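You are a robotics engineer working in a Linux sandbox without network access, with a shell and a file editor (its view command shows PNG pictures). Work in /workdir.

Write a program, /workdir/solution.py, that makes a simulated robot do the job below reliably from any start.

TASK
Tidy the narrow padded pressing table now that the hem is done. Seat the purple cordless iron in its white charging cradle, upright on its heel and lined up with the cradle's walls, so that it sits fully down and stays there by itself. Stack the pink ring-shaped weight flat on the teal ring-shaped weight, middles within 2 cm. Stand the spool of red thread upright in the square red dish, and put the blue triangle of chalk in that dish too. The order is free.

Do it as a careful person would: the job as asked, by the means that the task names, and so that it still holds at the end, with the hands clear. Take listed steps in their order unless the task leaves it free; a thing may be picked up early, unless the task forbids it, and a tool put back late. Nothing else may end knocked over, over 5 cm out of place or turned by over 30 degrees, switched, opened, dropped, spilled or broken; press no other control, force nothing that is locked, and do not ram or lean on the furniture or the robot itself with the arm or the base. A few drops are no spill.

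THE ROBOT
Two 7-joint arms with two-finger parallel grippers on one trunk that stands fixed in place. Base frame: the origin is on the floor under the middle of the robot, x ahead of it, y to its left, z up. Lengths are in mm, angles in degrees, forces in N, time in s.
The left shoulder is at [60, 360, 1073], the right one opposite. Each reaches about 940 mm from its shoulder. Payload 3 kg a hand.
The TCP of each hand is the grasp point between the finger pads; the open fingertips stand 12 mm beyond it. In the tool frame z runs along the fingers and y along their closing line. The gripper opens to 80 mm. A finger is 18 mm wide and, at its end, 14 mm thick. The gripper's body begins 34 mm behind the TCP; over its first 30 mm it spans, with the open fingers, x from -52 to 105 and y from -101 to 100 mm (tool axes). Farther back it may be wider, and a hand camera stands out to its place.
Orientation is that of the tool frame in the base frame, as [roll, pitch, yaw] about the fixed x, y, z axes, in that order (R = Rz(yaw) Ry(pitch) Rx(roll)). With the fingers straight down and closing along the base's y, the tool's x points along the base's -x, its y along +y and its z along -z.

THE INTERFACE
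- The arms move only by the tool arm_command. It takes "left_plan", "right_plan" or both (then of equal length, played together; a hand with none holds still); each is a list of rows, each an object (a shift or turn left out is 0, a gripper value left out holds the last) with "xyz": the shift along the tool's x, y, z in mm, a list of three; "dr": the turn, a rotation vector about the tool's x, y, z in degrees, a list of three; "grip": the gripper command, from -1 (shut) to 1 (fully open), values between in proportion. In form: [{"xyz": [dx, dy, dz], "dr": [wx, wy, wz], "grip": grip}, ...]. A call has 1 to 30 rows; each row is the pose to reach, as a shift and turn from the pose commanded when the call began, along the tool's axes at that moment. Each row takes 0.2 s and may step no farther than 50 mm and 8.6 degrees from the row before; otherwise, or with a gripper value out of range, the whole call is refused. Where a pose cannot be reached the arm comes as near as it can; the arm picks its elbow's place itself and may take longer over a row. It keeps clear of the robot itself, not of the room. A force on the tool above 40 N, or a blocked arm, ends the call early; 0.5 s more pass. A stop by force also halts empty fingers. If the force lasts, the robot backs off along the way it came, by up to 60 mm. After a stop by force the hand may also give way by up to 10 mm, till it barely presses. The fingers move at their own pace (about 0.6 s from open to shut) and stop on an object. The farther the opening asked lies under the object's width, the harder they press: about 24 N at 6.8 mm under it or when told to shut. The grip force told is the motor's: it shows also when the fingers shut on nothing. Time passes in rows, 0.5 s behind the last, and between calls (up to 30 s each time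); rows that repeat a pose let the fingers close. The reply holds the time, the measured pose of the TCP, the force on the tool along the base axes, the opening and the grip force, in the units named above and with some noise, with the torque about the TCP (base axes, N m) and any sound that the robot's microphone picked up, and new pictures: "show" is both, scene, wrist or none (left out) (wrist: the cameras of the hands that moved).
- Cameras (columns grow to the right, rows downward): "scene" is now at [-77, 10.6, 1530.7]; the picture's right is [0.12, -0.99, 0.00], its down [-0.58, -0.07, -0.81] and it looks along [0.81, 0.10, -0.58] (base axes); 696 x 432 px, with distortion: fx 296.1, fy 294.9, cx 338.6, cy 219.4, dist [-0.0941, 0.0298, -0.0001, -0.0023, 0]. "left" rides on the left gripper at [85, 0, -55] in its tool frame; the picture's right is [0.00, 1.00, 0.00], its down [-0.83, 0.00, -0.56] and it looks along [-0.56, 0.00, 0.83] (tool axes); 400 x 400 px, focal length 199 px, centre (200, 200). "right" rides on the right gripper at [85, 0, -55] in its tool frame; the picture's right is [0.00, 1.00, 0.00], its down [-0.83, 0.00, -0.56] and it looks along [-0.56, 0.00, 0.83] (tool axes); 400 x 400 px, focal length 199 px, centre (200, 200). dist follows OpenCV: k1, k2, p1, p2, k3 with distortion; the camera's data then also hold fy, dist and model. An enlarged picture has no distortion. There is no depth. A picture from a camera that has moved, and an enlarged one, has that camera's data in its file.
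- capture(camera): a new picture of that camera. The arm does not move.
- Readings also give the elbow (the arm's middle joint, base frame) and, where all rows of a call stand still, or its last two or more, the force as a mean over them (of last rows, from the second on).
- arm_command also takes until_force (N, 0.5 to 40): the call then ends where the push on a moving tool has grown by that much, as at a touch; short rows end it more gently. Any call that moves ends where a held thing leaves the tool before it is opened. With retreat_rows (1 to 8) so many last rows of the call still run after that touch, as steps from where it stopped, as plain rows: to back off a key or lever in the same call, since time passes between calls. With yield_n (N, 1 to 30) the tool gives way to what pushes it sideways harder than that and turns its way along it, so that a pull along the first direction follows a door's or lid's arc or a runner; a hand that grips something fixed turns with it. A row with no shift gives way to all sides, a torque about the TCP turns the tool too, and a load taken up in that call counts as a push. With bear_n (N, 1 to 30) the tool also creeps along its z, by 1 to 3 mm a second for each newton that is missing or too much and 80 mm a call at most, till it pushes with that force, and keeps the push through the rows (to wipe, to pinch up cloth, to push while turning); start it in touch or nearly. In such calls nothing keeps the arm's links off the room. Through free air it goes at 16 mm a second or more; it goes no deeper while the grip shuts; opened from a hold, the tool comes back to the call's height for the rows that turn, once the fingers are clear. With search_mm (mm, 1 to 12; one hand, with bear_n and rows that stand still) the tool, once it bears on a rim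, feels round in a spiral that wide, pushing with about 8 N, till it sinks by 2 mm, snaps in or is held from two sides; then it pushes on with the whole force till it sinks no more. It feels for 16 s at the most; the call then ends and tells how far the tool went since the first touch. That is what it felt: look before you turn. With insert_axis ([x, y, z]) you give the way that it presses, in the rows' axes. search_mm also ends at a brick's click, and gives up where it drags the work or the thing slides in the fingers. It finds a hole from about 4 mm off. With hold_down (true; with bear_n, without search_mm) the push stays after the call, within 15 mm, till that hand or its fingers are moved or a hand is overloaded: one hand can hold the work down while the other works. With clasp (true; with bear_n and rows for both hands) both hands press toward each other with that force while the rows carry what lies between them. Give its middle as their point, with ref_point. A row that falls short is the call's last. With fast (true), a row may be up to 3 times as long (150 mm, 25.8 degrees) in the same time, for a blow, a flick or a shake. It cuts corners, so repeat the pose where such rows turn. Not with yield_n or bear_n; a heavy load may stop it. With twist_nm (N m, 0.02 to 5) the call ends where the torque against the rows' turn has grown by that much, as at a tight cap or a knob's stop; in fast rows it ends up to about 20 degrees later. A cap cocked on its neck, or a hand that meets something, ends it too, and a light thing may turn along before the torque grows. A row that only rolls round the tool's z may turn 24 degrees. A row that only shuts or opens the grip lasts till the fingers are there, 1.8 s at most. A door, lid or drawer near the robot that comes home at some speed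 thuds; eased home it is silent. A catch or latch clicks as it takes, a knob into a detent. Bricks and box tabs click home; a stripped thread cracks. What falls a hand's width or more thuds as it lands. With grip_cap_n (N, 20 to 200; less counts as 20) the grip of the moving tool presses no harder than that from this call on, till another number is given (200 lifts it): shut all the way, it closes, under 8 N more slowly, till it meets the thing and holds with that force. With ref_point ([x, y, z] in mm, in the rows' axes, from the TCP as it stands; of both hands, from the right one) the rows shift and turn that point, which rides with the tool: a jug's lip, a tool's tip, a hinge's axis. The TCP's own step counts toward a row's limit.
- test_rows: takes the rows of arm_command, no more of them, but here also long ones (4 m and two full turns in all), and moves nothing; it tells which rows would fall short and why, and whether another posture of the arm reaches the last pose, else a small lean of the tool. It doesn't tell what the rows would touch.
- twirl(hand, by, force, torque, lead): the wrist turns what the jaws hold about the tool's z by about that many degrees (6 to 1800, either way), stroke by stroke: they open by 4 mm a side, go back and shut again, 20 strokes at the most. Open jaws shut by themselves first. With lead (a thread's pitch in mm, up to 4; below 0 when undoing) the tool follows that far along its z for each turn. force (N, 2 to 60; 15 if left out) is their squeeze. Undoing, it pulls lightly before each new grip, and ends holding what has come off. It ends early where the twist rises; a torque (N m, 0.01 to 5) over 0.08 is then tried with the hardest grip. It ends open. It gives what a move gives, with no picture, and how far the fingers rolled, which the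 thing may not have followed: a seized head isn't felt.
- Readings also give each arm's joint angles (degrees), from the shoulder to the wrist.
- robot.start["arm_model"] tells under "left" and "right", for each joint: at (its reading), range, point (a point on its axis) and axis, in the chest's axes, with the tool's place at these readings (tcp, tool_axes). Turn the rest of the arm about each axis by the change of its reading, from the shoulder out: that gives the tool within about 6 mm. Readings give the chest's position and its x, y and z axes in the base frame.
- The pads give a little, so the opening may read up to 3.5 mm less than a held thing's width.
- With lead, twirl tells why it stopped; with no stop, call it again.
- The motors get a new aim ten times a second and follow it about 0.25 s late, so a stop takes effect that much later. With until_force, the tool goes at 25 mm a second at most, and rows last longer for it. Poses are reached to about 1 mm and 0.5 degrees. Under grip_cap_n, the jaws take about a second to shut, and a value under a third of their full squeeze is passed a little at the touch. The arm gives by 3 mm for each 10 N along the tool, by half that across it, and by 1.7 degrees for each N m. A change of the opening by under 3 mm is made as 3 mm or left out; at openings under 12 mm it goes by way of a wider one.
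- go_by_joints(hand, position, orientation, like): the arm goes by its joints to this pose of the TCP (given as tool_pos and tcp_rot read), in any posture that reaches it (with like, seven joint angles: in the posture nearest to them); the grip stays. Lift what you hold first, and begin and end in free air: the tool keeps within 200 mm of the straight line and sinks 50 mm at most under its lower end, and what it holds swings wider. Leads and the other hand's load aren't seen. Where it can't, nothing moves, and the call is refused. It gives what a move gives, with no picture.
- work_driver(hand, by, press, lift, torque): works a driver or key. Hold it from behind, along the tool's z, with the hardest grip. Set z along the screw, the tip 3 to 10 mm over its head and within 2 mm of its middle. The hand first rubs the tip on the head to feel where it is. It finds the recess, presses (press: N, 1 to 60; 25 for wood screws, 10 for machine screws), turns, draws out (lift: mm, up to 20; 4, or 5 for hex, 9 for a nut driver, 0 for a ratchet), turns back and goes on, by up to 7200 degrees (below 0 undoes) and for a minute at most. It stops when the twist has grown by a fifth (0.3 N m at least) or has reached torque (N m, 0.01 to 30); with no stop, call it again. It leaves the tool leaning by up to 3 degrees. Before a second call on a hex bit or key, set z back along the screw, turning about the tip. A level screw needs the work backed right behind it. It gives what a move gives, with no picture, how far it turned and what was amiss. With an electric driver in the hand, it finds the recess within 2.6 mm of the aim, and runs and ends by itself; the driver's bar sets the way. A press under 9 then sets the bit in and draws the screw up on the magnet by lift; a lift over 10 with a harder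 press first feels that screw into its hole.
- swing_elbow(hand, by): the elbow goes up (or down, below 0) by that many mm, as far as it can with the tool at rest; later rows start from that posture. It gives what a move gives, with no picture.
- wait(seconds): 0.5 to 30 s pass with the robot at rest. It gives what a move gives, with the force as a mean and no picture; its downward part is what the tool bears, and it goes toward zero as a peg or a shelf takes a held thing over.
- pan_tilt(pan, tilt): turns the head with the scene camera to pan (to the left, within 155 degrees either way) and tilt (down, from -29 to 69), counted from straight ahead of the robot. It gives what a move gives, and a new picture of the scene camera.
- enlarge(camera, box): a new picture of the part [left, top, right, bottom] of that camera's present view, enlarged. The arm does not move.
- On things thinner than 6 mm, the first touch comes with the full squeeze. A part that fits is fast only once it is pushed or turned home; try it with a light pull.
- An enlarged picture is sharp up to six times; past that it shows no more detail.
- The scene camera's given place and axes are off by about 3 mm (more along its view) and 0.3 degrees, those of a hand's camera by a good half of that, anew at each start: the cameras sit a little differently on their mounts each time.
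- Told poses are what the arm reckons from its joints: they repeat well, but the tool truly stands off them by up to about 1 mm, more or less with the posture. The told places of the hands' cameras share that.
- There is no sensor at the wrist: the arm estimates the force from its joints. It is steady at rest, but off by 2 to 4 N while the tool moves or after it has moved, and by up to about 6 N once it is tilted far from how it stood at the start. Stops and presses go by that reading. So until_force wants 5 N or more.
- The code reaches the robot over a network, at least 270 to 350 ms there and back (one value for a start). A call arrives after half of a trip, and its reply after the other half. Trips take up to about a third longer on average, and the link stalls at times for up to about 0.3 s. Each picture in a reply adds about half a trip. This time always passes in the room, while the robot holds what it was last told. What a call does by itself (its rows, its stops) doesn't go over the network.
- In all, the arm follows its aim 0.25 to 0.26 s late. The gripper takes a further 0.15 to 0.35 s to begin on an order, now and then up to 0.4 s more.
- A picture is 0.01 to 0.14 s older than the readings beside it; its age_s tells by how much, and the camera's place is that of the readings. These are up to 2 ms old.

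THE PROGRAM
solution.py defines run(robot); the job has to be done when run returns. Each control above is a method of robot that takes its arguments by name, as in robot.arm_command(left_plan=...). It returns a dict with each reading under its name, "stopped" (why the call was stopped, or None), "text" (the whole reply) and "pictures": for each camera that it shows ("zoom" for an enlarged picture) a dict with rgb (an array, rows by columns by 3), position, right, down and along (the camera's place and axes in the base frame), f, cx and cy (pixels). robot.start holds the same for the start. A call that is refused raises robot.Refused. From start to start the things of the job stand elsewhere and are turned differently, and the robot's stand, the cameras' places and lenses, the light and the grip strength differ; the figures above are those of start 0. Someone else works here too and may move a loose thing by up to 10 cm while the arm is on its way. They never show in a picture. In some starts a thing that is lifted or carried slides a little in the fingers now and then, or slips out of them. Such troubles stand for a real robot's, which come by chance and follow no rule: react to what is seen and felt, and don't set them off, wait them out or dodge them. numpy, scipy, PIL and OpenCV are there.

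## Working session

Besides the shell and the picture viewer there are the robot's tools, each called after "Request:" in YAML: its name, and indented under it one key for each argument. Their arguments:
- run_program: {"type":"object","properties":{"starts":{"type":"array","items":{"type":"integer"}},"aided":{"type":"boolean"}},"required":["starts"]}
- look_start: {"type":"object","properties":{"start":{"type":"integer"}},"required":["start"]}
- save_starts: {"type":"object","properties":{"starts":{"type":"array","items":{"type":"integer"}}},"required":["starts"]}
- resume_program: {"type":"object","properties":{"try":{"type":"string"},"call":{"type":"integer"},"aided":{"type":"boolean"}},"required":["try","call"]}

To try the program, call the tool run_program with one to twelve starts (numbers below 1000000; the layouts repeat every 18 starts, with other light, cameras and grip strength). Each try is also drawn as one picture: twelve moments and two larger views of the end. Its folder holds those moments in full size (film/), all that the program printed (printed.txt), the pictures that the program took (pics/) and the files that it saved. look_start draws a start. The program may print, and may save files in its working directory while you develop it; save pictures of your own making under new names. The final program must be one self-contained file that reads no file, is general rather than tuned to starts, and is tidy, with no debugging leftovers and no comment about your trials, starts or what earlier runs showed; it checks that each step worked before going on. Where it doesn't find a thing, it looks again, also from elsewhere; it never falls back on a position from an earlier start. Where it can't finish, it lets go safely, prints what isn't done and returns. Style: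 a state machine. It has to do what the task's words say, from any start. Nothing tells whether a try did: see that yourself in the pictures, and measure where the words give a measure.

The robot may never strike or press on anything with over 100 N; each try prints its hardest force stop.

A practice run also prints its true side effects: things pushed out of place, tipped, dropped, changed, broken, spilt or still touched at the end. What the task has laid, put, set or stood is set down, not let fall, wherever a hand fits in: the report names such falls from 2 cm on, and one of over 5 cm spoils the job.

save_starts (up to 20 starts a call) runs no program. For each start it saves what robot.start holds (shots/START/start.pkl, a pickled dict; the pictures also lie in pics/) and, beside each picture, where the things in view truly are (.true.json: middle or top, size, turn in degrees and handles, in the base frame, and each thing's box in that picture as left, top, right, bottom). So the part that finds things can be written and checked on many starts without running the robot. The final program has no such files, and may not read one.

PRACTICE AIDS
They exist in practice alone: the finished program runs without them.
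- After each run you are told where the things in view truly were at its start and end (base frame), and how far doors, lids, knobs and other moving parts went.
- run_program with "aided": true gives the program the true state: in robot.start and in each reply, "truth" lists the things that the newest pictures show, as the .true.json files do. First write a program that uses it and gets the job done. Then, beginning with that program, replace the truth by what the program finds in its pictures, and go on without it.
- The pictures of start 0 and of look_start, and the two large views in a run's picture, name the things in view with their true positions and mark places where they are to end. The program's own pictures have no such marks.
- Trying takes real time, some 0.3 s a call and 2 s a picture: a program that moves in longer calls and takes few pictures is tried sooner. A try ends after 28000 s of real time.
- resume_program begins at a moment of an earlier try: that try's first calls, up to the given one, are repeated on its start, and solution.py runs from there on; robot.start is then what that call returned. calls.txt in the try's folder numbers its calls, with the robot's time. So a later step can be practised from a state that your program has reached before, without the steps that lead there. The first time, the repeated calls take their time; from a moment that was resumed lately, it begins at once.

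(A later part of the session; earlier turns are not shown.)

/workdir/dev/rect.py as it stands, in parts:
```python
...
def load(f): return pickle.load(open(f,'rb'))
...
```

View /tmp/m.png

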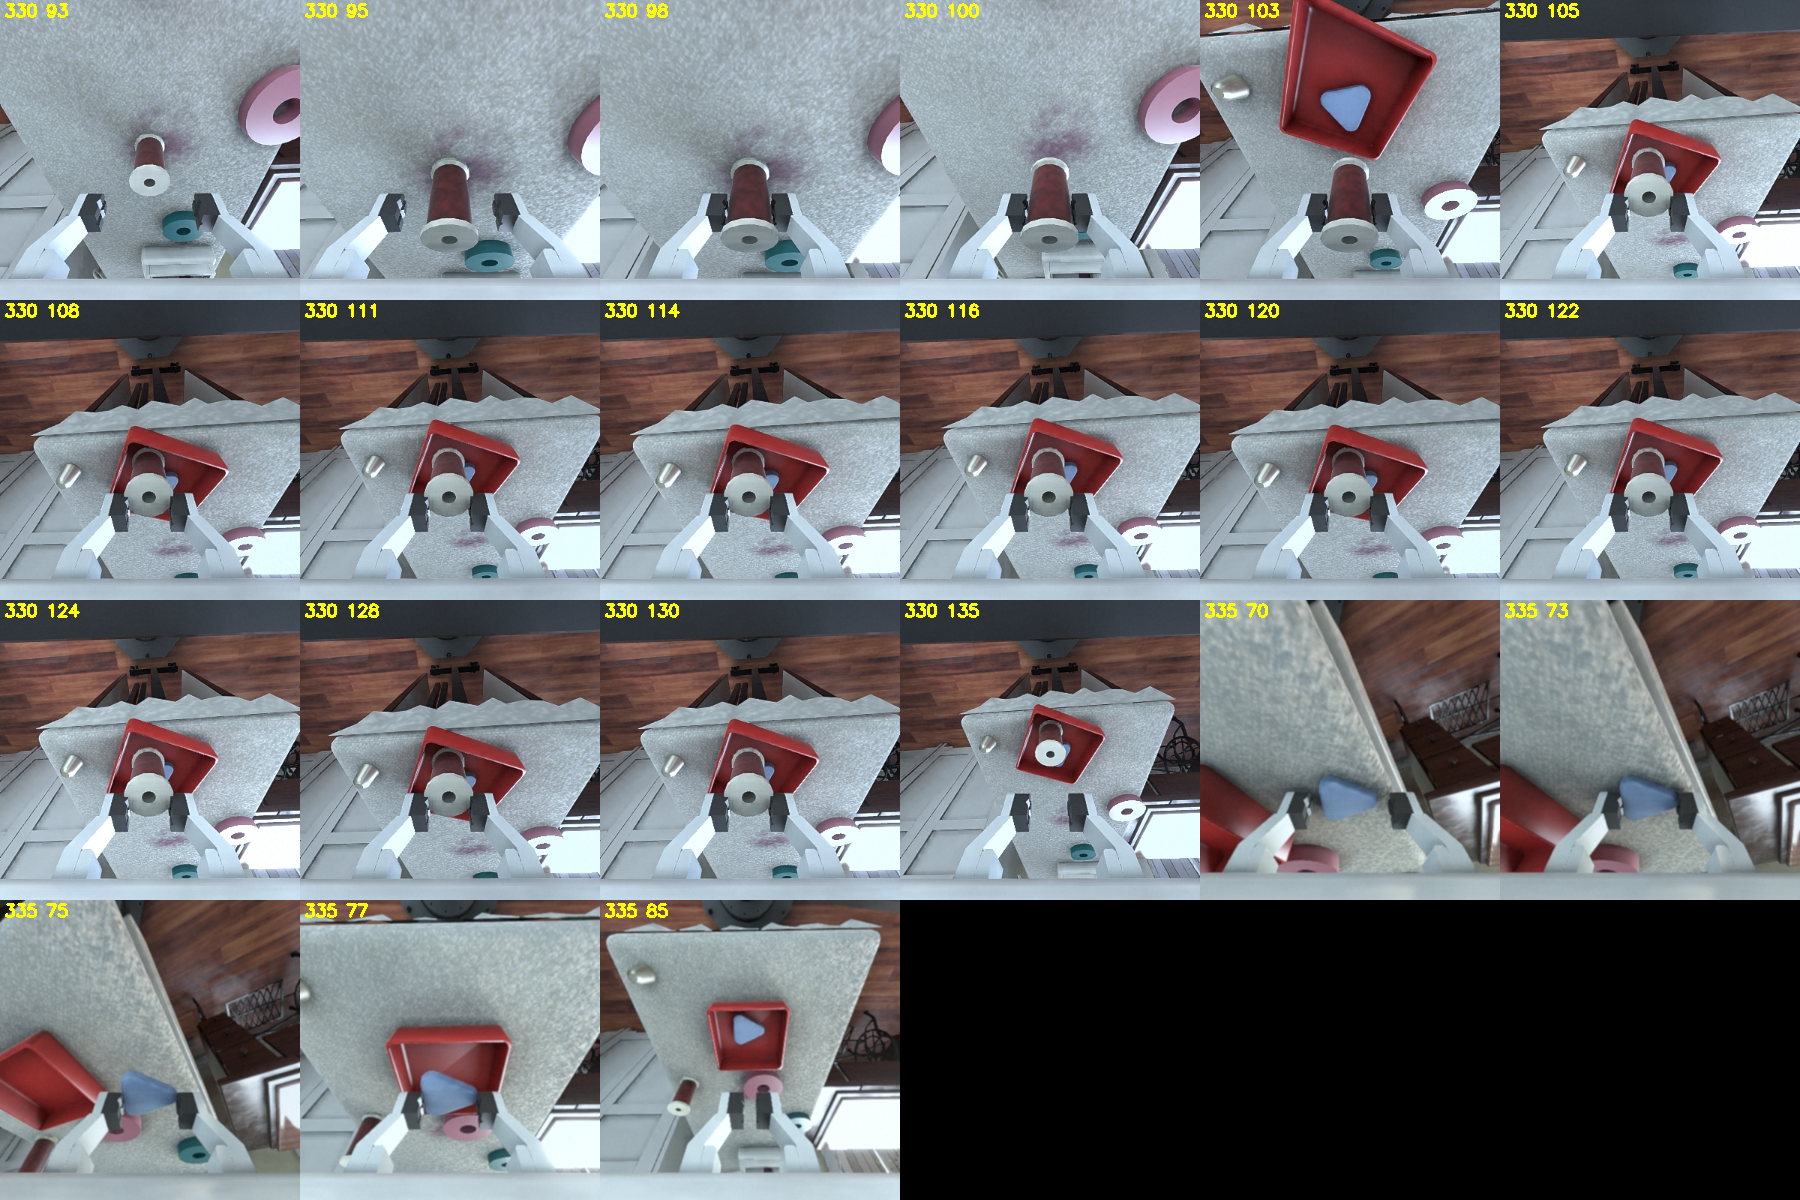

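```bash
cd /workdir; python3 - <<'E'
import json,glob
for run,lo,hi in (('036_start330',89,135),('036_start334',86,126),('036_start335',70,85)):
    for f in sorted(glob.glob(f'runs/{run}/pics/*right.json')):
        n=int(f.split('/')[-1][:3])
        if lo<=n<=hi:
            d=json.load(open(f)); print(run,n,{k:d[k] for k in d if k in('position','pos','time','along')} or d)
E
grep -n "^class \|^def \|    def " solution.py
```

```text
036_start330 89 {'position': [386.7, 40.3, 1090.8], 'along': [0.5613, -0.0013, -0.8276]}
036_start330 93 {'position': [387.0, 39.9, 1030.8], 'along': [0.5616, 0.0034, -0.8274]}
036_start330 95 {'position': [386.7, 40.4, 989.5], 'along': [0.5657, -0.0019, -0.8246]}
036_start330 98 {'position': [386.7, 40.4, 989.5], 'along': [0.5657, -0.0019, -0.8246]}
036_start330 100 {'position': [386.3, 40.4, 1033.3], 'along': [0.5654, -0.0021, -0.8247]}
036_start330 103 {'position': [258.2, 25.5, 1033.2], 'along': [0.5609, -0.0111, -0.8278]}
036_start330 105 {'position': [176.5, 15.8, 1031.8], 'along': [0.5716, -0.015, -0.8204]}
036_start330 108 {'position': [177.7, 16.8, 1017.4], 'along': [0.5642, -0.0223, -0.8253]}
036_start330 111 {'position': [177.3, 16.2, 1032.4], 'along': [0.564, -0.0106, -0.8257]}
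036_start330 114 {'position': [179.5, 15.2, 1017.6], 'along': [0.564, -0.0156, -0.8256]}
036_start330 116 {'position': [178.4, 15.9, 1032.8], 'along': [0.5645, -0.0222, -0.8252]}
036_start330 120 {'position': [178.9, 15.6, 1017.7], 'along': [0.5649, -0.01, -0.8251]}
036_start330 122 {'position': [178.4, 15.6, 1032.2], 'along': [0.5694, -0.0203, -0.8218]}
036_start330 124 {'position': [178.8, 18.6, 1033.1], 'along': [0.5625, -0.0128, -0.8267]}
036_start330 128 {'position': [177.4, 18.7, 1017.2], 'along': [0.5677, -0.0179, -0.823]}
036_start330 130 {'position': [178.2, 18.3, 1033.4], 'along': [0.5604, -0.0174, -0.828]}
036_start330 135 {'position': [178.1, 17.8, 1077.8], 'along': [0.5606, -0.0173, -0.8279]}
036_start334 86 {'position': [378.2, 30.3, 1088.2], 'along': [0.5594, -0.0006, -0.8288]}
036_start334 90 {'position': [377.3, 31.4, 1030.0], 'along': [0.5595, -0.0005, -0.8289]}
036_start334 93 {'position': [377.4, 31.4, 989.7], 'along': [0.5662, -0.0003, -0.8243]}
036_start334 95 {'position': [377.4, 31.4, 989.8], 'along': [0.5663, -0.0003, -0.8242]}
036_start334 101 {'position': [376.5, 31.6, 1076.7], 'along': [0.5666, -0.0004, -0.824]}
036_start334 107 {'position': [378.4, 30.2, 1089.4], 'along': [0.5612, 0.0036, -0.8277]}
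036_start334 110 {'position': [377.3, 30.5, 1030.3], 'along': [0.561, 0.0037, -0.8278]}
036_start334 113 {'position': [376.8, 31.3, 990.4], 'along': [0.5613, 0.0038, -0.8276]}
036_start334 115 {'position': [376.8, 31.3, 990.0], 'along': [0.5617, 0.004, -0.8273]}
036_start334 117 {'position': [376.4, 31.0, 1033.9], 'along': [0.5614, 0.0036, -0.8275]}
036_start334 119 {'position': [277.1, 54.0, 1033.7], 'along': [0.5595, -0.0508, -0.8273]}
036_start334 123 {'position': [275.7, 52.1, 994.2], 'along': [0.5595, -0.0435, -0.8278]}
036_start334 126 {'position': [275.7, 52.4, 1077.4], 'along': [0.5597, -0.0437, -0.8276]}
036_start335 70 {'position': [272.9, 178.2, 967.0], 'along': [0.5291, -0.1814, -0.829]}
036_start335 73 {'position': [272.9, 178.2, 967.1], 'along': [0.5292, -0.1814, -0.8289]}
036_start335 75 {'position': [272.9, 177.8, 1011.2], 'along': [0.5288, -0.1816, -0.8291]}
036_start335 77 {'position': [247.0, 31.7, 1009.8], 'along': [0.5692, 0.0595, -0.8201]}
036_start335 85 {'position': [246.7, 31.2, 1076.3], 'along': [0.5693, 0.0662, -0.8195]}
26:def shift(vector):
32:def turn(vector):
38:def placed(x, y, z, yaw=0.0):
42:def at_height(pose, height):
46:def inverse(pose):
50:def moved(pose, points):
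54:def rotvec(pose):
58:def heading(vector):
62:def yaw_of(pose):
66:def wrapped(angle, period=360.0):
70:def norm(vector):
74:def is_near(a, b, distance, angle):
79:def is_upright(pose):
83:def apart(a, b):
90:def circle(radius, count=28):
95:def rounded(corners, radius):
100:def oblong(x, y, radius=0.0):
105:def level(outline, *heights):
109:def mirrored(points):
113:def bevelled(outline, bottom, top, bevel):
120:def layer(x0, x1, bevel, half_outline):
128:def along_line(a, b, spacing=3.0):
134:class Solid:
139:    def __init__(self, points, wall=0.0, smooth=False, joined=False):
153:    def contour(self, eye):
159:    def hides(self, points, eye, grown):
170:    def distance(self, points):
179:class Shape:
189:    def __post_init__(self):
196:def ring_shape(colour):
202:def dish_shape():
209:def chalk_shape():
216:def cradle_shape():
223:def spool_shape():
233:def iron_shape():
247:def finger_solids(opening):
255:def hand_solids(opening):
270:def sampled(image, pixels):
275:def balanced(rgb):
285:def edge_field(rgb, blur=0.8):
295:def doubled(normals):
300:class Match:
306:class View:
309:    def __init__(self, picture, screens=()):
320:    def pixels(self, points):
329:    def tint(self, colour):
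340:    def unhidden(self, points, screens, grown):
349:    def facing(self, shape, pose, points):
354:    def contour(self, shape, pose, screens):
366:    def profiles(self, points, normals, offsets):
371:    def nudge(self, shape, pose, screens, freedom, step):
388:    def judge(self, shape, pose, screens):
405:    def fit(self, shape, guesses, screens, freedom=None, steps=(2.0, 0.8, 0.3, 0.12)):
422:    def candidates(self, shape, zone, count=4, cell=2.0):
427:        def flat(image, height):
461:    def search(self, shape, zone, screens):
466:    def search_fallen(self, shape, lying, zone, screens, count=20, cell=3.0):
483:    def raised(self, pose, rise):
498:class Trouble(Exception):
502:def pointing(yaw, pitch):
507:def backed(tool, distance):
511:def between(a, b, share):
516:def corners(zone, height=60):
520:def zoomed(robot, camera, view, points):
529:class Arm:
530:    def __init__(self, robot, side, readings):
540:    def tool(self):
546:    def width(self):
549:    def finger_offset(self):
556:    def strain(self, tool):
563:    def play(self, rows, **options):
567:    def rows(self, goal, shares):
571:    def check_arrival(self, goal):
575:    def move(self, goal, step=45.0):
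585:    def feel(self, goal, step, force=TOUCH):
591:    def creep(self, goal, force):
596:    def swing(self, goal, posture):
605:    def grip(self, opening):
608:    def view(self, points=None, error=0.0):
622:class Step:
636:def steps():
651:def hand_points(opening):
653:    def block(xs, ys, zs):
664:def clearance(points, known, without=()):
671:def swept(points, start, end):
677:def grasps(name, pose):
689:def goals(step, known):
704:def best(options, rating):
711:def is_done(step, known):
724:def around(pose, reach):
733:class Table:
736:    def __init__(self, job_steps):
742:    def put(self, name, pose, doubt):
746:    def screens(self, name):
749:    def supported(self, view, name, match):
762:    def possible(self, view, name, matches):
767:    def fallen_spools(self, view):
776:    def find(self, view, name, wanted):
791:    def note(self, view, wanted=(), ignored=()):
811:    def note_lean(self, view, name):
826:class Job:
829:    def __init__(self, robot):
850:    def run(self):
860:    def spend(self, reason, amount=1):
867:    def travel(self, arm, goal):
876:    def park(self):
887:    def scene_view(self, zone):
892:    def views(self, name):
906:    def seek(self, name):
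919:    def work_view(self):
929:    def holds_well(self):
933:    def check_hold(self):
938:    def refit_hold(self, view, shifts, axis):
949:    def measure_hold(self):
958:    def watch(self, wanted=()):
968:    def awkwardness(self, tool):
975:    def rating(self, tool, opening, without=()):
981:    def plan_grasp(self):
983:        def rating(grasp):
993:    def plan_goal(self):
994:        def rating(goal):
1006:    def hover_height(self, start, end):
1017:    def survey(self):
1036:    def begin(self, step):
1050:    def sight_cradle(self):
1071:    def approach(self):
1089:    def reach(self):
1106:    def grip(self):
1120:    def carry(self):
1137:    def lower(self):
1155:    def release(self):
1163:    def withdraw(self):
1177:    def inspect(self):
1185:    def recover(self):
1204:    def finish(self):
1209:def run(robot):
```

```bash
cd /workdir; sed -n 760,1210p solution.py
```

```text
        return view.fit(SHAPES[name], guesses, self.screens(name))

    def possible(self, view, name, matches):
        """Those matches of which enough shows, and which do not stand inside another thing."""
        return [match for match in (self.supported(view, name, match) for match in matches)
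                if match.visible > 0.4 and clearance(moved(match.pose, SHAPES[name].points), self.known, [name]) > -12]

    def fallen_spools(self, view):
        """Matches for the spool lying near its last place, with its foot towards that place."""
        last = self.known['spool']
        matches = view.search_fallen(SHAPES['spool'], LYING, around(last, 150), self.screens('spool'))
        for match in matches:
            ends = [match.pose @ inverse(LYING) @ turn(Z * yaw) @ LYING for yaw in (0, 180)]
            match.pose = min(ends, key=lambda pose: apart(pose, last))
        return self.possible(view, 'spool', matches)

    def find(self, view, name, wanted):
        """Tries the thing's last place; searches if it is wanted, or is missing from a place that is in view."""
        shape, screens = SHAPES[name], self.screens(name)
        stayed = Match(None)
        if name in self.known:
            stayed = view.fit(shape, [self.known[name]], screens)
        if not wanted and (stayed.score >= SURE + 0.1 or stayed.visible < 0.6):
            return stayed
        matches = self.possible(view, name, view.search(shape, ZONE, screens))
        if name == 'spool' and wanted and name in self.known and max(m.score for m in matches + [stayed]) < SURE + 0.1:
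            matches += self.fallen_spools(view)
        margin = 0.04 if wanted else 0.15   # by which a match elsewhere has to be better; more if it is partly hidden
        return max([stayed] + matches,
                   key=lambda match: match.score - (match is not stayed) * (margin + 0.3 * (1 - match.visible)))

    def note(self, view, wanted=(), ignored=()):
        """Takes from a view the wanted things, and others that it shows better or elsewhere. Returns those seen."""
        seen = set()
        for name, shape in SHAPES.items():
            match = Match(None) if name in ignored else self.find(view, name, name in wanted or name not in self.known)
            if match.score < SURE:
                continue
            seen.add(name)
            pose, last = match.pose, self.known.get(name)
            ray = view.eye - pose[:3, 3]
            doubt = ray @ ray / ray[2] / 130 / match.visible ** 2   # grows with distance and with a flat angle
            if last is not None and shape.period:
                spin = yaw_of(inverse(last) @ pose)
                pose = pose @ turn(Z * (wrapped(spin, shape.period) - spin))
            close_up = name in wanted and match.visible > 0.45 and norm(ray) < 600
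            elsewhere = last is None or apart(last, pose) > 2 * min(doubt, norm(ray) / 65) + 4
            if elsewhere or close_up or doubt < self.doubts[name]:
                self.put(name, pose, doubt)
        return seen

    def note_lean(self, view, name):
        """Lets a thing rise and lean across the line of sight, and keeps that pose if it plainly fits better."""
        shape, pose, screens = SHAPES[name], self.known[name], self.screens(name)
        ahead = (pose[:3, 3] - view.eye) * (1, 1, 0) / apart(pose, shift(view.eye))
        freedom = np.array([np.r_[np.cross(Z, ahead), 0, 0, 0], np.r_[Z, 0, 0, 0], np.r_[0, 0, 0, ahead]])
        match = view.fit(shape, [pose], screens, freedom)
        if match.score > view.judge(shape, pose, screens).score + 0.15:
            self.known[name] = match.pose


# ------------------------------------------------------------------ the job

ATTEMPTS = 9   # for each step


class Job:
    """A state machine: each state is a method that returns the next state."""

    def __init__(self, robot):
        self.robot = robot
        readings = dict(robot.start)
        self.arms = [Arm(robot, side, readings) for side in ('right', 'left')]
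        self.steps = steps()
        self.table = Table(self.steps)
        self.known = self.table.known
        self.overview = None       # what the head sees when it is turned to the table
        self.step = None
        self.arm = None            # the arm that does the step
        self.watcher = None        # the arm whose camera watches it
        self.watch_error = 0.0     # by which that camera misjudges places when it watches from the side
        self.grasp = None          # the tool's planned pose in the thing's frame
        self.held = None           # the held thing's pose in the tool frame
        self.openings = []         # of the fingers since they shut on it
        self.origin = None         # where it was picked up
        self.goal = None           # where it is to be set down
        self.putting_back = False
        self.patience = 0          # moves and corrections left for this attempt
        self.troubles = 0          # met in this attempt

    def run(self):
        state = self.survey
        while state:
            try:
                state = state()
            except (Trouble, self.robot.Refused) as trouble:
                print(f'{state.__name__}: {trouble}')
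                self.troubles += 1
                state = self.recover if self.troubles < 6 else self.finish

    def spend(self, reason, amount=1):
        self.patience -= amount
        if self.patience < 0:
            raise Trouble(reason)

    # -------------------------------------------------------------- moving empty hands

    def travel(self, arm, goal):
        """Goes straight to a pose, or else over the top of what stands in the way."""
        points = hand_points(arm.width)[::2]
        ends = np.vstack([moved(pose, points) for pose in (arm.tool, goal)])
        if clearance(swept(points, arm.tool, goal), self.known) < min(5, clearance(ends, self.known) - 1):
            arm.move(at_height(arm.tool, HIGH))
            arm.move(at_height(goal, HIGH))
        arm.move(goal)

    def park(self):
        """Takes both hands out of the way."""
        for arm in self.arms:
            if arm.posture == 'level':
                arm.move(shift(X * min(0, (arm.home - arm.tool)[0, 3])) @ at_height(arm.tool, HIGH))
                arm.swing(arm.home, 'down')
            elif norm((arm.home - arm.tool)[:3, 3]) > 10:
                self.travel(arm, arm.home)

    # -------------------------------------------------------------- looking

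    def scene_view(self, zone):
        points = [corners(zone)] + [moved(pose, Z * SHAPES[name].top) for name, pose in self.known.items()
                                    if zone[0][0] < pose[0, 3] < zone[0][1]]
        return View(zoomed(self.robot, 'scene', self.overview, np.vstack(points)))

    def views(self, name):
        """Views in which a thing may show, from the handiest on."""
        (x0, x1), (y0, y1) = ZONE
        zones = [around(self.known[name], 130)] if name in self.known else []
        zones += [((x, x + 420), (y0 + 60, y1 - 60)) for x in (x1 - 420, x0)]
        for zone in zones:
            yield self.scene_view(zone)
        for arm in self.arms[::-1]:
            for zone in zones:
                x, y = np.mean(zone, 1)
                arm.move(placed(np.clip(x - 40, 400, 600), y + 60 * arm.sign, 1235) @ DOWN)
                yield arm.view(corners(zone))
            self.park()

    def seek(self, name):
        """Looks for a thing from ever new places; returns all that was seen on the way."""
        seen = set()
        for view in self.views(name):
            seen |= self.table.note(view)
            if name in seen or name in self.table.note(view, [name]):
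                seen.add(name)
                break
        else:
            self.known.pop(name, None)
        self.park()
        return seen

    def work_view(self):
        """The watcher's view of the work."""
        if self.watcher is self.arm:
            return self.arm.view()
        iron = self.known['iron'] if self.held is None else self.arm.tool @ self.held
        outline = moved(iron, SHAPES['iron'].points * (1, 1.6, 1.1) - Z * 15)
        view = self.watcher.view(np.vstack([outline, corners(around(self.known['cradle'], 80))]), self.watch_error)
        view.screens.append((self.arm.tool, hand_solids(self.arm.width)))
        return view

    def holds_well(self):
        low, high = self.step.widths
        return max(low, self.openings[0] - 5.5) <= self.arm.width <= high

    def check_hold(self):
        self.openings.append(self.arm.width)
        if not self.holds_well():
            raise Trouble(f'no good hold on the {self.step.thing} (opening {self.arm.width:.0f} mm)')

    def refit_hold(self, view, shifts, axis):
        """Fits the held thing anew, free to slide along some of the tool's axes and to turn about one."""
        tool, shape = self.arm.tool, SHAPES[self.step.thing]
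        screens = self.table.screens(self.step.thing)
        twists = [(way, 0 * way) for way in shifts] + [(np.cross(np.radians(axis), self.held[:3, 3]), axis)]
        freedom, last = (np.array(twists) @ tool[:3, :3].T).reshape(-1, 6), tool @ self.held
        matches = [view.fit(shape, [tool @ turn(axis * angle) @ self.held], screens, freedom) for angle in (0, -8, 8)]
        match = max(matches, key=lambda match: match.score - 0.005 * norm((match.pose - last)[:3, 3]))
        if match.score >= max(SURE - 0.1, view.judge(shape, last, screens).score + 0.03):
            self.held = inverse(tool) @ match.pose

    def measure_hold(self):
        """Follows the held thing where it has slid or swung between the pads. Returns the view of the work."""
        self.check_hold()
        if self.watcher is not self.arm and np.ptp(self.openings) > 0.5:
            self.refit_hold(self.arm.view(), [X], Z)   # a lean that spreads the fingers shows only along them
        view = self.work_view()
        self.refit_hold(view, [X, Z], Y)
        return view

    def watch(self, wanted=()):
        """Checks the hold and plans the goal anew from what is seen. Tells whether the thing's base shows."""
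        step, view = self.step, self.measure_hold()
        view.screens.append((self.arm.tool @ self.held, SHAPES[step.thing].solids))
        shows = any(step.base in self.table.note(view, names, [step.thing]) for names in (wanted, [step.base]))
        self.plan_goal()
        return shows

    # -------------------------------------------------------------- choosing poses

    def awkwardness(self, tool):
        """Grows as the wrist turns from the favoured heading or the arm stretches; infinite beyond their range."""
        if self.step.thing == 'iron':
            return abs(heading(tool[:3, 2])) / 10 if tool[0, 2] > 0 else np.inf
        favoured = (-50, 0, 0, 50)[self.step.attempts % 4]   # later attempts come from other sides
        return abs(heading(-tool[:3, 0]) - favoured) / 25 + self.arm.strain(tool)

    def rating(self, tool, opening, without=()):
        """The room that the hand has in a pose, less the effort of getting there; -inf where it does not fit."""
        effort = self.awkwardness(tool) + 0.03 * norm(rotvec(inverse(self.arm.tool) @ tool))
        room = clearance(moved(tool, hand_points(opening)), self.known, without) if effort < np.inf else 0
        return min(room, 14) - effort if room > 0.5 else -np.inf

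    def plan_grasp(self):
        """Chooses among the deepest grasps that fit. Returns the tool's pose for it."""
        def rating(grasp):
            return self.rating(pose @ grasp, step.opening, [step.thing]) - 7 * (pose @ grasp)[2, 3]

        step, pose = self.step, self.known[self.step.thing]
        options = grasps(step.thing, pose)
        if step.thing == 'chalk' and max(map(rating, options)) == -np.inf:
            options = [grasp @ offset for grasp in options for offset in ASKEW]
        self.grasp = best(options, rating)
        return pose @ self.grasp

    def plan_goal(self):
        def rating(goal):
            tool = goal @ inverse(self.held)
            return self.rating(tool, self.arm.width + 7) if is_near(self.arm.tool, tool, np.inf, 120) else -np.inf

        if self.putting_back:
            self.goal = self.origin
        elif abs(self.held[1, 2]) > 0.7:   # a spool held by its ends is laid on a cleared place, to be taken aslant
            places = [pose @ turn(Z * yaw) @ LYING for pose in self.table.firsts.values() for yaw in range(0, 360, 20)]
            self.goal = best(places, lambda goal: rating(goal) + 3 * self.rating(goal @ SLANT, self.step.opening))
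        else:
            self.goal = best(goals(self.step, self.known), rating)

    def hover_height(self, start, end):
        """The least height of the tool at which hand and load pass over all that lies on their way."""
        points = np.vstack([hand_points(self.arm.width)[::2], moved(self.held, SHAPES[self.step.thing].points)])
        for height in np.arange(max(start[2, 3], end[2, 3] + 20), end[2, 3] + 130, 5):
            path = swept(points, at_height(start, height), at_height(end, height))
            if clearance(path[path[:, 2] < TABLE + 75], self.known) > 14 and clearance(path, self.known) > 0:
                return height
        raise Trouble('the way is blocked')

    # -------------------------------------------------------------- states

    def survey(self):
        """Looks the table over with the hands out of the way, and takes up the first step that is not done."""
        self.park()
        self.overview = self.overview or View(self.robot.pan_tilt(pan=0, tilt=45)['pictures']['scene'])
        seen = self.table.note(self.scene_view(ZONE))
        for step in self.steps:
            if step.attempts >= ATTEMPTS:
                continue
            for name in (step.thing, step.base):
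                if name not in seen and not (step.thing in seen and is_done(step, self.known)):
                    seen |= self.seek(name)
            if is_done(step, self.known):
                continue
            if step.thing in seen and step.base in seen:
                return self.begin(step)
            print(f'survey: cannot see the {step.base if step.thing in seen else step.thing}')
            step.attempts += 3
        return self.finish

    def begin(self, step):
        step.attempts += 1
        self.step, self.patience, self.troubles, self.putting_back = step, 24, 0, False
        if step.thing == 'iron':
            self.arm, self.watcher = self.arms
            return self.sight_cradle
        pose, base = self.known[step.thing], self.known[step.base]
        efforts = {arm: max(abs(apart(arm.shoulder, place) - 520) for place in (pose, base)) for arm in self.arms}
        handier, other = sorted(efforts, key=efforts.get)
        better_placed = not is_upright(pose) and other.strain(pose @ SLANT) < handier.strain(pose @ SLANT)
        change = (better_placed or 5 <= step.attempts <= 7) and efforts[other] < 240
        self.arm = self.watcher = other if change else handier
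        return self.approach

    def sight_cradle(self):
        """The iron will fill the view of the hand that holds it, so the other hand watches from the side.

        Both measure the cradle first, each across its own line of sight."""
        arm, watcher = self.arm, self.watcher
        x, y = self.known['cradle'][:2, 3]
        watcher.move(placed(x - 70, y + 225, TABLE + 245, -90) @ turn(Y * -48) @ DOWN)
        start = backed(self.plan_grasp(), 150)
        beside = (inverse(start) @ self.known['cradle'])[1, 3]
        arm.swing(shift(Z * 120) @ start, 'level')
        arm.move(shift(Z * 50) @ start @ shift((0, beside, 30)))
        sights = [self.known['cradle']]   # the head's, then those of the hands that make it out
        for hand in (arm, watcher):
            if 'cradle' in self.table.note(hand.view(corners(around(sights[-1], 110))), ['cradle']):
                sights.append(self.known['cradle'])
        if len(sights) < 2 or abs(sights[-1][1, 3] - sights[-2][1, 3]) > 10 or apart(*sights[-2:]) > 22:
            raise Trouble('no two cameras agree on where the cradle is')
        self.watch_error = Y * (sights[-1][1, 3] - sights[1][1, 3])
        self.known['cradle'] = shift(-self.watch_error) @ sights[-1]
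        return self.approach

    def approach(self):
        """Brings the open hand before the thing and looks whether it is where it was."""
        step = self.step
        tool = self.plan_grasp()
        self.travel(self.arm, backed(tool, step.stops[0]))
        rating = self.rating(tool, step.opening, [step.thing])
        if abs(self.arm.width - step.opening) > 2:
            self.arm.grip(step.opening)
        if step.thing not in self.table.note(self.arm.view(), [step.thing]):
            raise Trouble(f'the hand does not see the {step.thing}')
        if is_done(step, self.known):
            return self.survey
        aim = self.known[step.thing] @ self.grasp
        if is_near(tool, aim, 15, 15) and self.rating(aim, step.opening, [step.thing]) > rating - 3:
            return self.reach
        self.spend(f'the {step.thing} does not keep its place', 2)
        return self.approach

    def reach(self):
        """Closes in stop by stop; backs out if the thing has moved or the hand meets something."""
        step, arm = self.step, self.arm
        arm.move(backed(self.known[step.thing] @ self.grasp, step.stops[0]))
        for distance in step.stops[1:]:
            tool = self.known[step.thing] @ self.grasp
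            blocked = arm.feel(backed(tool, distance), 4)
            if self.watcher is arm:   # closing on nothing does no harm, so the thing need not show between the fingers
                self.table.note(arm.view(), [step.thing])
            else:
                blocked |= not any(step.thing in self.table.note(look()) for look in (self.work_view, arm.view))
            if blocked or not is_near(tool, self.known[step.thing] @ self.grasp, 5, 10):
                arm.move(backed(arm.tool, step.stops[0] - distance), 25)
                self.spend(f'the hand cannot get round the {step.thing}', 3)
                return self.approach
        return self.grip

    def grip(self):
        step, arm = self.step, self.arm
        if step.thing == 'iron':
            arm.grip(LOOSE)
            arm.move(self.known['iron'] @ self.grasp @ HOOK, 5)
        arm.grip(0)
        self.openings = [arm.width]
        self.origin = self.known.pop(step.thing)
        self.held = inverse(arm.tool) @ self.origin
        if step.thing != 'iron':   # the fingers push a light thing to their middle
            self.held[1, 3] = inverse(self.grasp)[1, 3]
        self.watch()
        return self.carry

    def carry(self):
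        """Lifts the thing and takes it to above its goal, one short leg at a time."""
        arm = self.arm
        start, end = arm.tool, self.goal @ inverse(self.held)
        height = self.hover_height(start, end)
        lifted, above = at_height(start, height), at_height(end, height)
        if is_near(start, above, 3, 4):
            return self.lower
        self.spend(f'the {self.step.thing} does not get to its place')
        leg = lifted if height > start[2, 3] + 3 else between(start, above, 130 / max(130, apart(start, above)))
        try:
            arm.move(leg, 25)
        finally:
            self.check_hold()
        self.watch()
        return self.carry

    def lower(self):
        """Sets the thing down by touch and makes sure that it has come to rest where it should."""
        step, arm = self.step, self.arm
        end = self.goal @ inverse(self.held)
        above = at_height(end, arm.tool[2, 3])
        arm.move(above, 10)
        touched = arm.feel(shift(-Z * 16) @ end, 1.5)
        self.measure_hold()
        rise = max((arm.tool @ self.held - self.goal)[2, 3], -step.seat)   # nothing rests below the table
        if touched and abs(rise) < 7:
            return self.release
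        step.misses += 1
        arm.move(above, 15)
        self.spend(f'the {step.thing} does not go down in its place', 3)
        if not self.watch([step.base]) and rise < 0:
            raise Trouble(f'the {step.base} is no longer in its place')
        return self.carry

    def release(self):
        """Opens the fingers no wider than there is room."""
        step, arm = self.step, self.arm
        self.table.put(step.thing, shift((arm.tool @ self.held - self.goal)[:3, 3] * (1, 1, 0)) @ self.goal, np.inf)
        self.held = None
        arm.grip(min(arm.width + step.slack, step.opening))
        return self.withdraw

    def withdraw(self):
        """Draws the hand clear of the thing: straight up, or out of the iron's loop the way it went in."""
        step, arm = self.step, self.arm
        if arm.posture == 'down':
            arm.move(shift(Z * max(0, TABLE + 125 - arm.tool[2, 3])) @ arm.tool, 20)
        elif apart(arm.tool, self.known['iron']) < 90:
            entry = backed(self.known['iron'] @ self.grasp, 3)
            if arm.tool[2, 3] > entry[2, 3] + 12 and apart(arm.tool, entry) < 20:
                arm.creep(entry, 25)   # downward, which only presses the iron onto its heel
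            arm.grip(step.opening)
            arm.creep(backed(entry, 50), 2 * TOUCH)
            arm.move(backed(entry, step.stops[0]), 20)
        return self.inspect

    def inspect(self):
        """Measures from close by how the thing has come to rest."""
        step, view = self.step, self.arm.view()
        self.table.note(view, [step.thing, step.base])
        if step.thing == 'iron' and 'iron' in self.known:
            self.table.note_lean(view, 'iron')
        return self.survey

    def recover(self):
        """Puts back what the hand holds, or else sets it down where it is; an empty hand looks before it leaves."""
        arm = self.arm
        if arm is None:
            return self.survey
        if self.held is None:
            self.table.note(arm.view())
            return self.withdraw
        if self.holds_well() and not self.putting_back:
            self.putting_back, self.patience = True, 12
            self.watch()
            return self.carry
        arm.grip(0)
        self.goal = self.origin
        if arm.width > 2:
            arm.feel(shift(Z * (TABLE - 5 - (arm.tool @ self.held)[2, 3])) @ arm.tool, 2)
            self.goal = arm.tool @ self.held
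        return self.release

    def finish(self):
        undone = [step.words for step in self.steps if not is_done(step, self.known)]
        print('Not done: ' + '; '.join(undone) if undone else 'All done.')


def run(robot):
    Job(robot).run()
```

```bash
cd /workdir; sed -n 1,25p solution.py; sed -n 134,420p solution.py
```

```text
"""Tidies the pressing table: iron into its cradle, chalk and spool into the dish, pink ring onto the teal one.

Things are found by fitting their known shapes to the edges and colours in the pictures. Each step runs through

    survey -> (sight_cradle) -> approach -> reach -> grip -> carry -> lower -> release -> withdraw -> inspect

and back to survey, which takes a step up again unless it is seen to be done. Trouble in any state leads to
recover, and finish tells what is left undone.
"""
from dataclasses import dataclass, field
from functools import lru_cache

import cv2
import numpy as np
from scipy.ndimage import gaussian_filter1d
from scipy.spatial import ConvexHull
from scipy.spatial.transform import Rotation

TABLE = 897.0                               # height of the table's top
ZONE = ((190.0, 1010.0), (-330.0, 310.0))   # x and y range in which things are looked for
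X, Y, Z = np.eye(3)


# ------------------------------------------------------------------ poses (4 x 4, mm, degrees)

class Solid:
    """A convex piece of a thing. With a wall it is hollow and open at its top.

    A smooth one shows no creases; a joined one goes on above and below, so its level edges do not show."""

    def __init__(self, points, wall=0.0, smooth=False, joined=False):
        hull = ConvexHull(points)
        self.planes = np.unique(hull.equations.round(4), axis=0)
        self.wall = wall
        edges = []
        for i, neighbours in enumerate(hull.neighbors):
            for k, j in enumerate(neighbours):
                n1, n2 = hull.equations[i, :3], hull.equations[j, :3]
                if j > i and n1 @ n2 < 0.9999 and not (joined and max(abs(n1[2]), abs(n2[2])) > 0.99):
                    a, b = hull.points[np.delete(hull.simplices[i], k)]
                    crease = not smooth and n1 @ n2 < 0.5
                    edges += [np.r_[piece, n1, n2, crease] for piece in along_line(a, b)]
        self.edges = np.array(edges)

    def contour(self, eye):
        rays = eye - self.edges[:, :3]
        front1 = (rays * self.edges[:, 6:9]).sum(1) > 0
        front2 = (rays * self.edges[:, 9:12]).sum(1) > 0
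        return self.edges[(front1 != front2) | (front1 & (self.edges[:, 12] > 0)), :6]

    def hides(self, points, eye, grown):
        start = points @ self.planes[:, :3].T + self.planes[:, 3] - grown
        slope = (eye - points) @ self.planes[:, :3].T
        cross = -start / np.where(np.abs(slope) < 1e-9, 1e-9, slope)
        enters = np.where(slope < 0, cross, 0.0).max(1).clip(0)
        leaves = np.where(slope >= 0, cross, 1.0)
        hidden = enters < leaves.min(1).clip(None, 1)
        if self.wall:
            hidden &= (enters > 0) | (self.planes[leaves.argmin(1), 2] < 0.99)
        return hidden

    def distance(self, points):
        gaps = points @ self.planes[:, :3].T + self.planes[:, 3]
        if not self.wall:
            return gaps.max(1)
        sides = gaps[:, np.abs(self.planes[:, 2]) < 0.1].max(1)
        return np.maximum(gaps.max(1), -sides - self.wall)


@dataclass
class Shape:
    """What a thing looks like. Its origin is the middle of its foot."""
    solids: list
    period: float = 0.0                         # turn after which it looks the same; 0 if round
    top: float = 0.0                            # its height
    rims: list = field(default_factory=list)    # outlines on its flat top, the outer one first
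    core: list = field(default_factory=list)    # (colour, height, radius) of level discs that stand out so coloured
    skins: list = field(default_factory=list)   # (colour, points on the surface, share of them that must show it)
    flanks: list = field(default_factory=list)  # the skins that count instead when it lies on its side

    def __post_init__(self):
        loops = [level(rim, self.top) for rim in self.rims[1:]]
        self.points = np.vstack([solid.edges[::3, :3] for solid in self.solids])
        self.marks = np.array([piece for loop in loops for a, b in zip(loop, np.roll(loop, 1, 0))
                               for piece in along_line(a, b)]).reshape(-1, 6)


def ring_shape(colour):
    skin = np.vstack([level(circle(32), 4, 10), level(circle(22, 14), 14)])
    return Shape([Solid(level(circle(32), 0, 14))], 0, 14, [circle(32), circle(11, 16)],
                 [(colour, 12, 30)], [(colour, skin, 0.45)])


def dish_shape():
    rim = oblong(88.5, 88.5, 6)
    solid = Solid(np.vstack([level(rim, 4, 25), level(oblong(82, 82, 6), 0)]), wall=3, smooth=True)
    skin = np.vstack([level(oblong(86, 86, 12), 25), level(oblong(70, 70, 15), 4)])
    return Shape([solid], 90, 25, [rim], [('bright red', 18, 44)], [('bright red', skin, 0.6)])


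def chalk_shape():
    rim = rounded([(0, 15.5), (-13.42, -7.75), (13.42, -7.75)], 7.3)
    skin = np.vstack([level(rim * 0.7, 8), level(rim[::3] * 0.3, 8), level(rim, 4)])
    return Shape([Solid(bevelled(rim, 0, 8, 1.5), smooth=True)], 120, 8, [rim, rim * 0.96],
                 [('blue', 6, 16)], [('blue', skin, 0.55)])


def cradle_shape():
    rims = [oblong(116, 108), oblong(100, 92)]
    solids = [Solid(bevelled(oblong(129, 119, 7.5), 0, 30, 6), smooth=True), Solid(level(rims[0], 30, 44), wall=8)]
    skin = np.vstack([level(oblong(108, 100, 20), 44), level(oblong(80, 70, 30), 30)])
    return Shape(solids, 180, 44, rims, skins=[('white', skin, 0.9)])


def spool_shape():
    flange, thread = circle(15.6, 16), circle(12.8, 16)
    solids = [Solid(level(flange, 49, 52)), Solid(level(circle(12.8, 24), 5, 49), smooth=True),
              Solid(level(flange, 0, 2.5))]
    return Shape(solids, 0, 52, [flange, circle(4.3, 10)], [('red', 12, 12), ('red', 28, 12), ('white', 52, 15)],
                 [('red', level(thread, 14, 24, 34), 0.4), ('white', level(circle(10, 12), 0, 52), 0.7)],
                 [('red', level(thread, 9, 17, 26, 35, 43), 0.5)]
                 + [('white', level(circle(15.2, 24), z), 0.7) for z in (1.5, 50.5)])


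def iron_shape():
    """Upright on its heel; x runs from the sole to the handle."""
    handle = [level(circle(10.5, 12) + (x, 0), z) for x, z in ((30.3, 50), (36, 116), (31, 157), (21.5, 186))]
    solids = [layer(-49, -45, 0, [(39, 13), (43, 87), (29.3, 186), (1, 247)]),
              layer(-43, -26.3, 3.5, [(38.2, 0.5), (42.5, 89), (28.5, 188), (1, 246)]),
              layer(-20, 3, 3.5, [(35, 5.5), (39, 89), (26.8, 189), (1, 239)]),
              mirrored([(4.3, 17.5, 154), (28.8, 19, 169), (26, 16.5, 178), (1.8, 9.5, 222.5)]),
              mirrored([(2.5, 32, 33), (36.3, 31.5, 33), (3, 26, 60.5), (30, 20, 52)]),
              bevelled(oblong(61.3, 70, 6) + (11.1, 0), 2, 30, 4)]
    bars = [Solid(np.vstack(pair), smooth=True, joined=True) for pair in zip(handle, handle[1:])]
    return Shape([Solid(points, smooth=True) for points in solids] + bars, 360, 250,
                 core=[('purple', z, 14) for z in (10, 50, 100, 150, 200, 235)])


def finger_solids(opening):
    """Both fingers in the tool frame, each as a pad, a slanting bar and a root in two parts."""
    sections = [[(0, -6), (0, 9), (13.5, 9), (14, -6)], [(7.5, -6), (14, -6), (26, -21.5), (17.5, -21.5)],
                [(17.5, -21.5), (26, -21.5), (26, -35), (17.5, -35)], [(11, -25), (18, -23.5), (18, -35), (11, -35)]]
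    return [Solid([(x, (y + opening / 2) * side, z) for x in (-9, 9) for y, z in section])
            for section in sections for side in (1, -1)]


def hand_solids(opening):
    return finger_solids(opening) + [Solid(np.vstack([level(oblong(40, 204), -34), level(oblong(64, 204), -75)]))]


LYING = shift((-26, 0, 13)) @ turn(Y * 90)   # the spool on its side, from the spot under its middle
SHAPES = {
    'iron': iron_shape(), 'dish': dish_shape(), 'teal ring': ring_shape('teal'), 'pink ring': ring_shape('pink'),
    'spool': spool_shape(), 'chalk': chalk_shape(), 'cradle': cradle_shape()}
COLOURS = {   # hue, its half range, the least and the most saturation
    'purple': (310, 20, 0.20, 2), 'pink': (338, 18, 0.10, 2), 'red': (1, 14, 0.13, 2), 'bright red': (0, 8, 0.4, 2),
    'teal': (186, 22, 0.14, 2), 'blue': (218, 18, 0.10, 2), 'white': (0, 360, -1, 0.25)}


# ------------------------------------------------------------------ seeing

def sampled(image, pixels):
    pixels = np.atleast_3d(pixels).astype(np.float32) - 0.5
    return cv2.remap(image, pixels[..., 0], pixels[..., 1], cv2.INTER_LINEAR)


def balanced(rgb):
    """Takes out the colour of the light, as the greyish pixels show it: first overall, then patch by patch."""
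    for window in (1401, 121):
        high, low = rgb.max(2), rgb.min(2)
        grey = (high - low < 0.22 * high) & (high > 50)
        white = cv2.blur(rgb * grey[..., None], (window, window)) + 8
        rgb = rgb * white.mean(2, keepdims=True) / white
    return rgb


def edge_field(rgb, blur=0.8):
    """For each pixel (cos 2a, sin 2a) of the edge's normal; 1 long on a clear edge, 0 off it."""
    red, green, blue = cv2.split(cv2.GaussianBlur(rgb, (0, 0), blur))
    layers = cv2.merge([(red + green + blue) / 3, red - green, blue - green])
    gx, gy = cv2.Scharr(layers, -1, 1, 0) / 32, cv2.Scharr(layers, -1, 0, 1) / 32
    strongest = cv2.dilate((gx * gx + gy * gy).sum(2), np.ones((5, 5)))
    floor = (0.02 * cv2.blur(layers[..., 0], (9, 9)) + 0.5) ** 2
    return np.dstack([(gx * gx - gy * gy).sum(2), 2 * (gx * gy).sum(2)]) / (strongest + floor)[..., None]


def doubled(normals):
    return np.column_stack([normals[:, 0] ** 2 - normals[:, 1] ** 2, 2 * normals[:, 0] * normals[:, 1]])


@dataclass
class Match:
    pose: np.ndarray
    score: float = 0.0     # share of the visible contour that lies on edges, less for wrong colours
    visible: float = 0.0   # share of the contour that is in view


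class View:
    """One picture, in which shapes are searched and fitted. Screens are (pose, solids) that may hide them."""

    def __init__(self, picture, screens=()):
        self.picture = picture
        self.screens = list(screens)
        self.eye = np.array(picture['position'], float)
        self.axes = np.array([picture[key] for key in ('right', 'down', 'along')], float)
        self.rgb = balanced(picture['rgb'].astype(np.float32))
        self.size = np.array(self.rgb.shape[1::-1])
        self.hsv = cv2.cvtColor(cv2.GaussianBlur(self.rgb, (0, 0), 0.8) / 255, cv2.COLOR_RGB2HSV)
        self.edges = edge_field(self.rgb)
        self.tints = {}

    def pixels(self, points):
        x, y, z = np.moveaxis((points - self.eye) @ self.axes.T, -1, 0)
        x, y = x / z.clip(1), y / z.clip(1)
        if 'dist' in self.picture:
            r2 = (x * x + y * y).clip(0, 2)
            gain = 1 + self.picture['dist'][0] * r2 + self.picture['dist'][1] * r2 * r2
            x, y = x * gain, y * gain
        return np.stack([x, y], -1) * self.picture['f'] + (self.picture['cx'], self.picture['cy'])

    def tint(self, colour):
        if colour not in self.tints:
            hue, span, least, most = COLOURS[colour]
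            near = (span - np.abs(wrapped(self.hsv[..., 0] - hue))) / 6
            strong = np.minimum(self.hsv[..., 1] - least, most - self.hsv[..., 1]) / 0.08
            self.tints[colour] = (near + 0.5).clip(0, 1) * (strong + 0.5).clip(0, 1)
            if colour == 'blue':   # the pale chalk burns out to white in bright light
                burnt = cv2.blur(self.picture['rgb'], (3, 3)).min(2) > 228
                self.tints[colour] = np.maximum(self.tints[colour], np.float32(0.5) * burnt)
        return self.tints[colour]

    def unhidden(self, points, screens, grown):
        pixels = self.pixels(points)
        shown = ((pixels > 2) & (pixels < self.size - 2)).all(1)
        for pose, solids in self.screens + screens:
            local, eye = moved(inverse(pose), points), moved(inverse(pose), self.eye)
            for solid in solids:
                shown &= ~solid.hides(local, eye, grown)
        return shown

    def facing(self, shape, pose, points):
        """Which of a shape's own points it does not hide itself."""
        eye = moved(inverse(pose), self.eye)
        return ~np.any([solid.hides(points, eye, -0.6) for solid in shape.solids], 0)

    def contour(self, shape, pose, screens):
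        """The visible contour: points, their normals and lengths in the picture, and its share of all."""
        eye = moved(inverse(pose), self.eye)
        pieces = np.vstack([solid.contour(eye) for solid in shape.solids] + [shape.marks])
        pieces = pieces[self.facing(shape, pose, pieces[:, :3])]
        points, steps = moved(pose, pieces[:, :3]), pieces[:, 3:] @ pose[:3, :3].T
        shown = self.unhidden(points, screens, 1.0)
        points, steps = points[shown], steps[shown]
        tangents = self.pixels(points + steps / 2) - self.pixels(points - steps / 2)
        lengths = np.linalg.norm(tangents, axis=1) + 1e-6
        return points, tangents[:, ::-1] * (1, -1) / lengths[:, None], lengths, shown.sum() / max(1, len(shown))

    def profiles(self, points, normals, offsets):
        """How much of an edge like the expected one lies at these offsets across the contour."""
        pixels = self.pixels(points)[:, None] + normals[:, None] * offsets[:, None]
        return (sampled(self.edges, pixels) * doubled(normals)[:, None]).sum(2).clip(-0.2)

    def nudge(self, shape, pose, screens, freedom, step):
        """The best pose on a grid of 9 steps along each freedom (a shift and a turn about the origin)."""
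        points, normals, lengths, _ = self.contour(shape, pose, screens)
        if len(points) < 8:
            return pose, 0.0
        flows = freedom[:, None, :3] + np.cross(np.radians(freedom[:, None, 3:]), points - pose[:3, 3])
        rates = ((self.pixels(points + flows * 0.1) - self.pixels(points)) * normals).sum(2) * 10 * step
        grid = np.stack(np.meshgrid(*[np.arange(-4, 5)] * len(freedom)), -1).reshape(-1, len(freedom))
        reach = int(min(4 * np.abs(rates).sum(0).max() + 2, 150))
        profiles = self.profiles(points, normals, np.arange(-4 * reach, 4 * reach + 1) / 4)
        profiles = gaussian_filter1d(profiles, max(1.0, 2 * np.abs(rates).max(0).mean()), axis=1)
        index = np.rint(grid @ rates * 4 + 4 * reach).astype(int).clip(0, 8 * reach)
        scores = profiles[np.arange(len(points)), index] @ lengths / lengths.sum()
        pick = np.argmax(scores - 2e-4 * (grid ** 2).sum(1))
        twist = grid[pick] @ freedom * step
        return shift(pose[:3, 3] + twist[:3]) @ turn(twist[3:]) @ shift(-pose[:3, 3]) @ pose, scores[pick]

    def judge(self, shape, pose, screens):
        """Edges that all run one way prove little, so each direction counts alike."""
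        points, normals, lengths, visible = self.contour(shape, pose, screens)
        if len(points) < 8:
            return Match(pose)
        slack = max(0.7, 0.7 * self.picture['f'] / norm(pose[:3, 3] - self.eye))
        on_edge = self.profiles(points, normals, np.linspace(-slack, slack, 7)).max(1).clip(0)
        found = np.linalg.det((normals.T * lengths * on_edge) @ normals)
        expected = np.linalg.det((normals.T * lengths) @ normals + np.eye(2) * 0.02 * lengths.sum())
        score = np.sqrt(max(found, 0) / expected) * min(1.0, visible / 0.2)
        for colour, skin, needed in shape.skins if is_upright(pose) else shape.flanks:
            skin = moved(pose, skin[self.facing(shape, pose, skin)])
            skin = skin[self.unhidden(skin, screens, 1.0)]
            share = sampled(self.tint(colour), self.pixels(skin)[None]).mean() if len(skin) > 2 else 0.8 * needed
            score *= min(1.0, share / needed)
        return Match(pose, score, visible)

    def fit(self, shape, guesses, screens, freedom=None, steps=(2.0, 0.8, 0.3, 0.12)):
        """The best match near the guesses. Unless told otherwise, the shape slides level and turns about its middle."""
        if freedom is None and is_upright(guesses[0]):
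            freedom = np.eye(6)[[0, 1, 5] if shape.period else [0, 1]]
        elif freedom is None:   # in short steps, lest the straight sides catch on other edges
            spin = np.r_[np.cross(guesses[0][:3, 2] * shape.top / 2, np.radians(Z)), Z]
            freedom = np.vstack([np.eye(6)[:2] * 0.4, spin])
        steps = np.array(steps) * max(1.0, norm(guesses[0][:3, 3] - self.eye) / 550)
        rough = sorted((self.nudge(shape, guess, screens, freedom, steps[0]) for guess in guesses),
                       key=lambda result: -result[1])
        matches = []
        for pose, _ in rough[:3]:
            for step in steps[1:]:
                pose, _ = self.nudge(shape, pose, screens, freedom, step)
            matches.append(self.judge(shape, pose, screens))
        return max(matches, key=lambda match: match.score)
```

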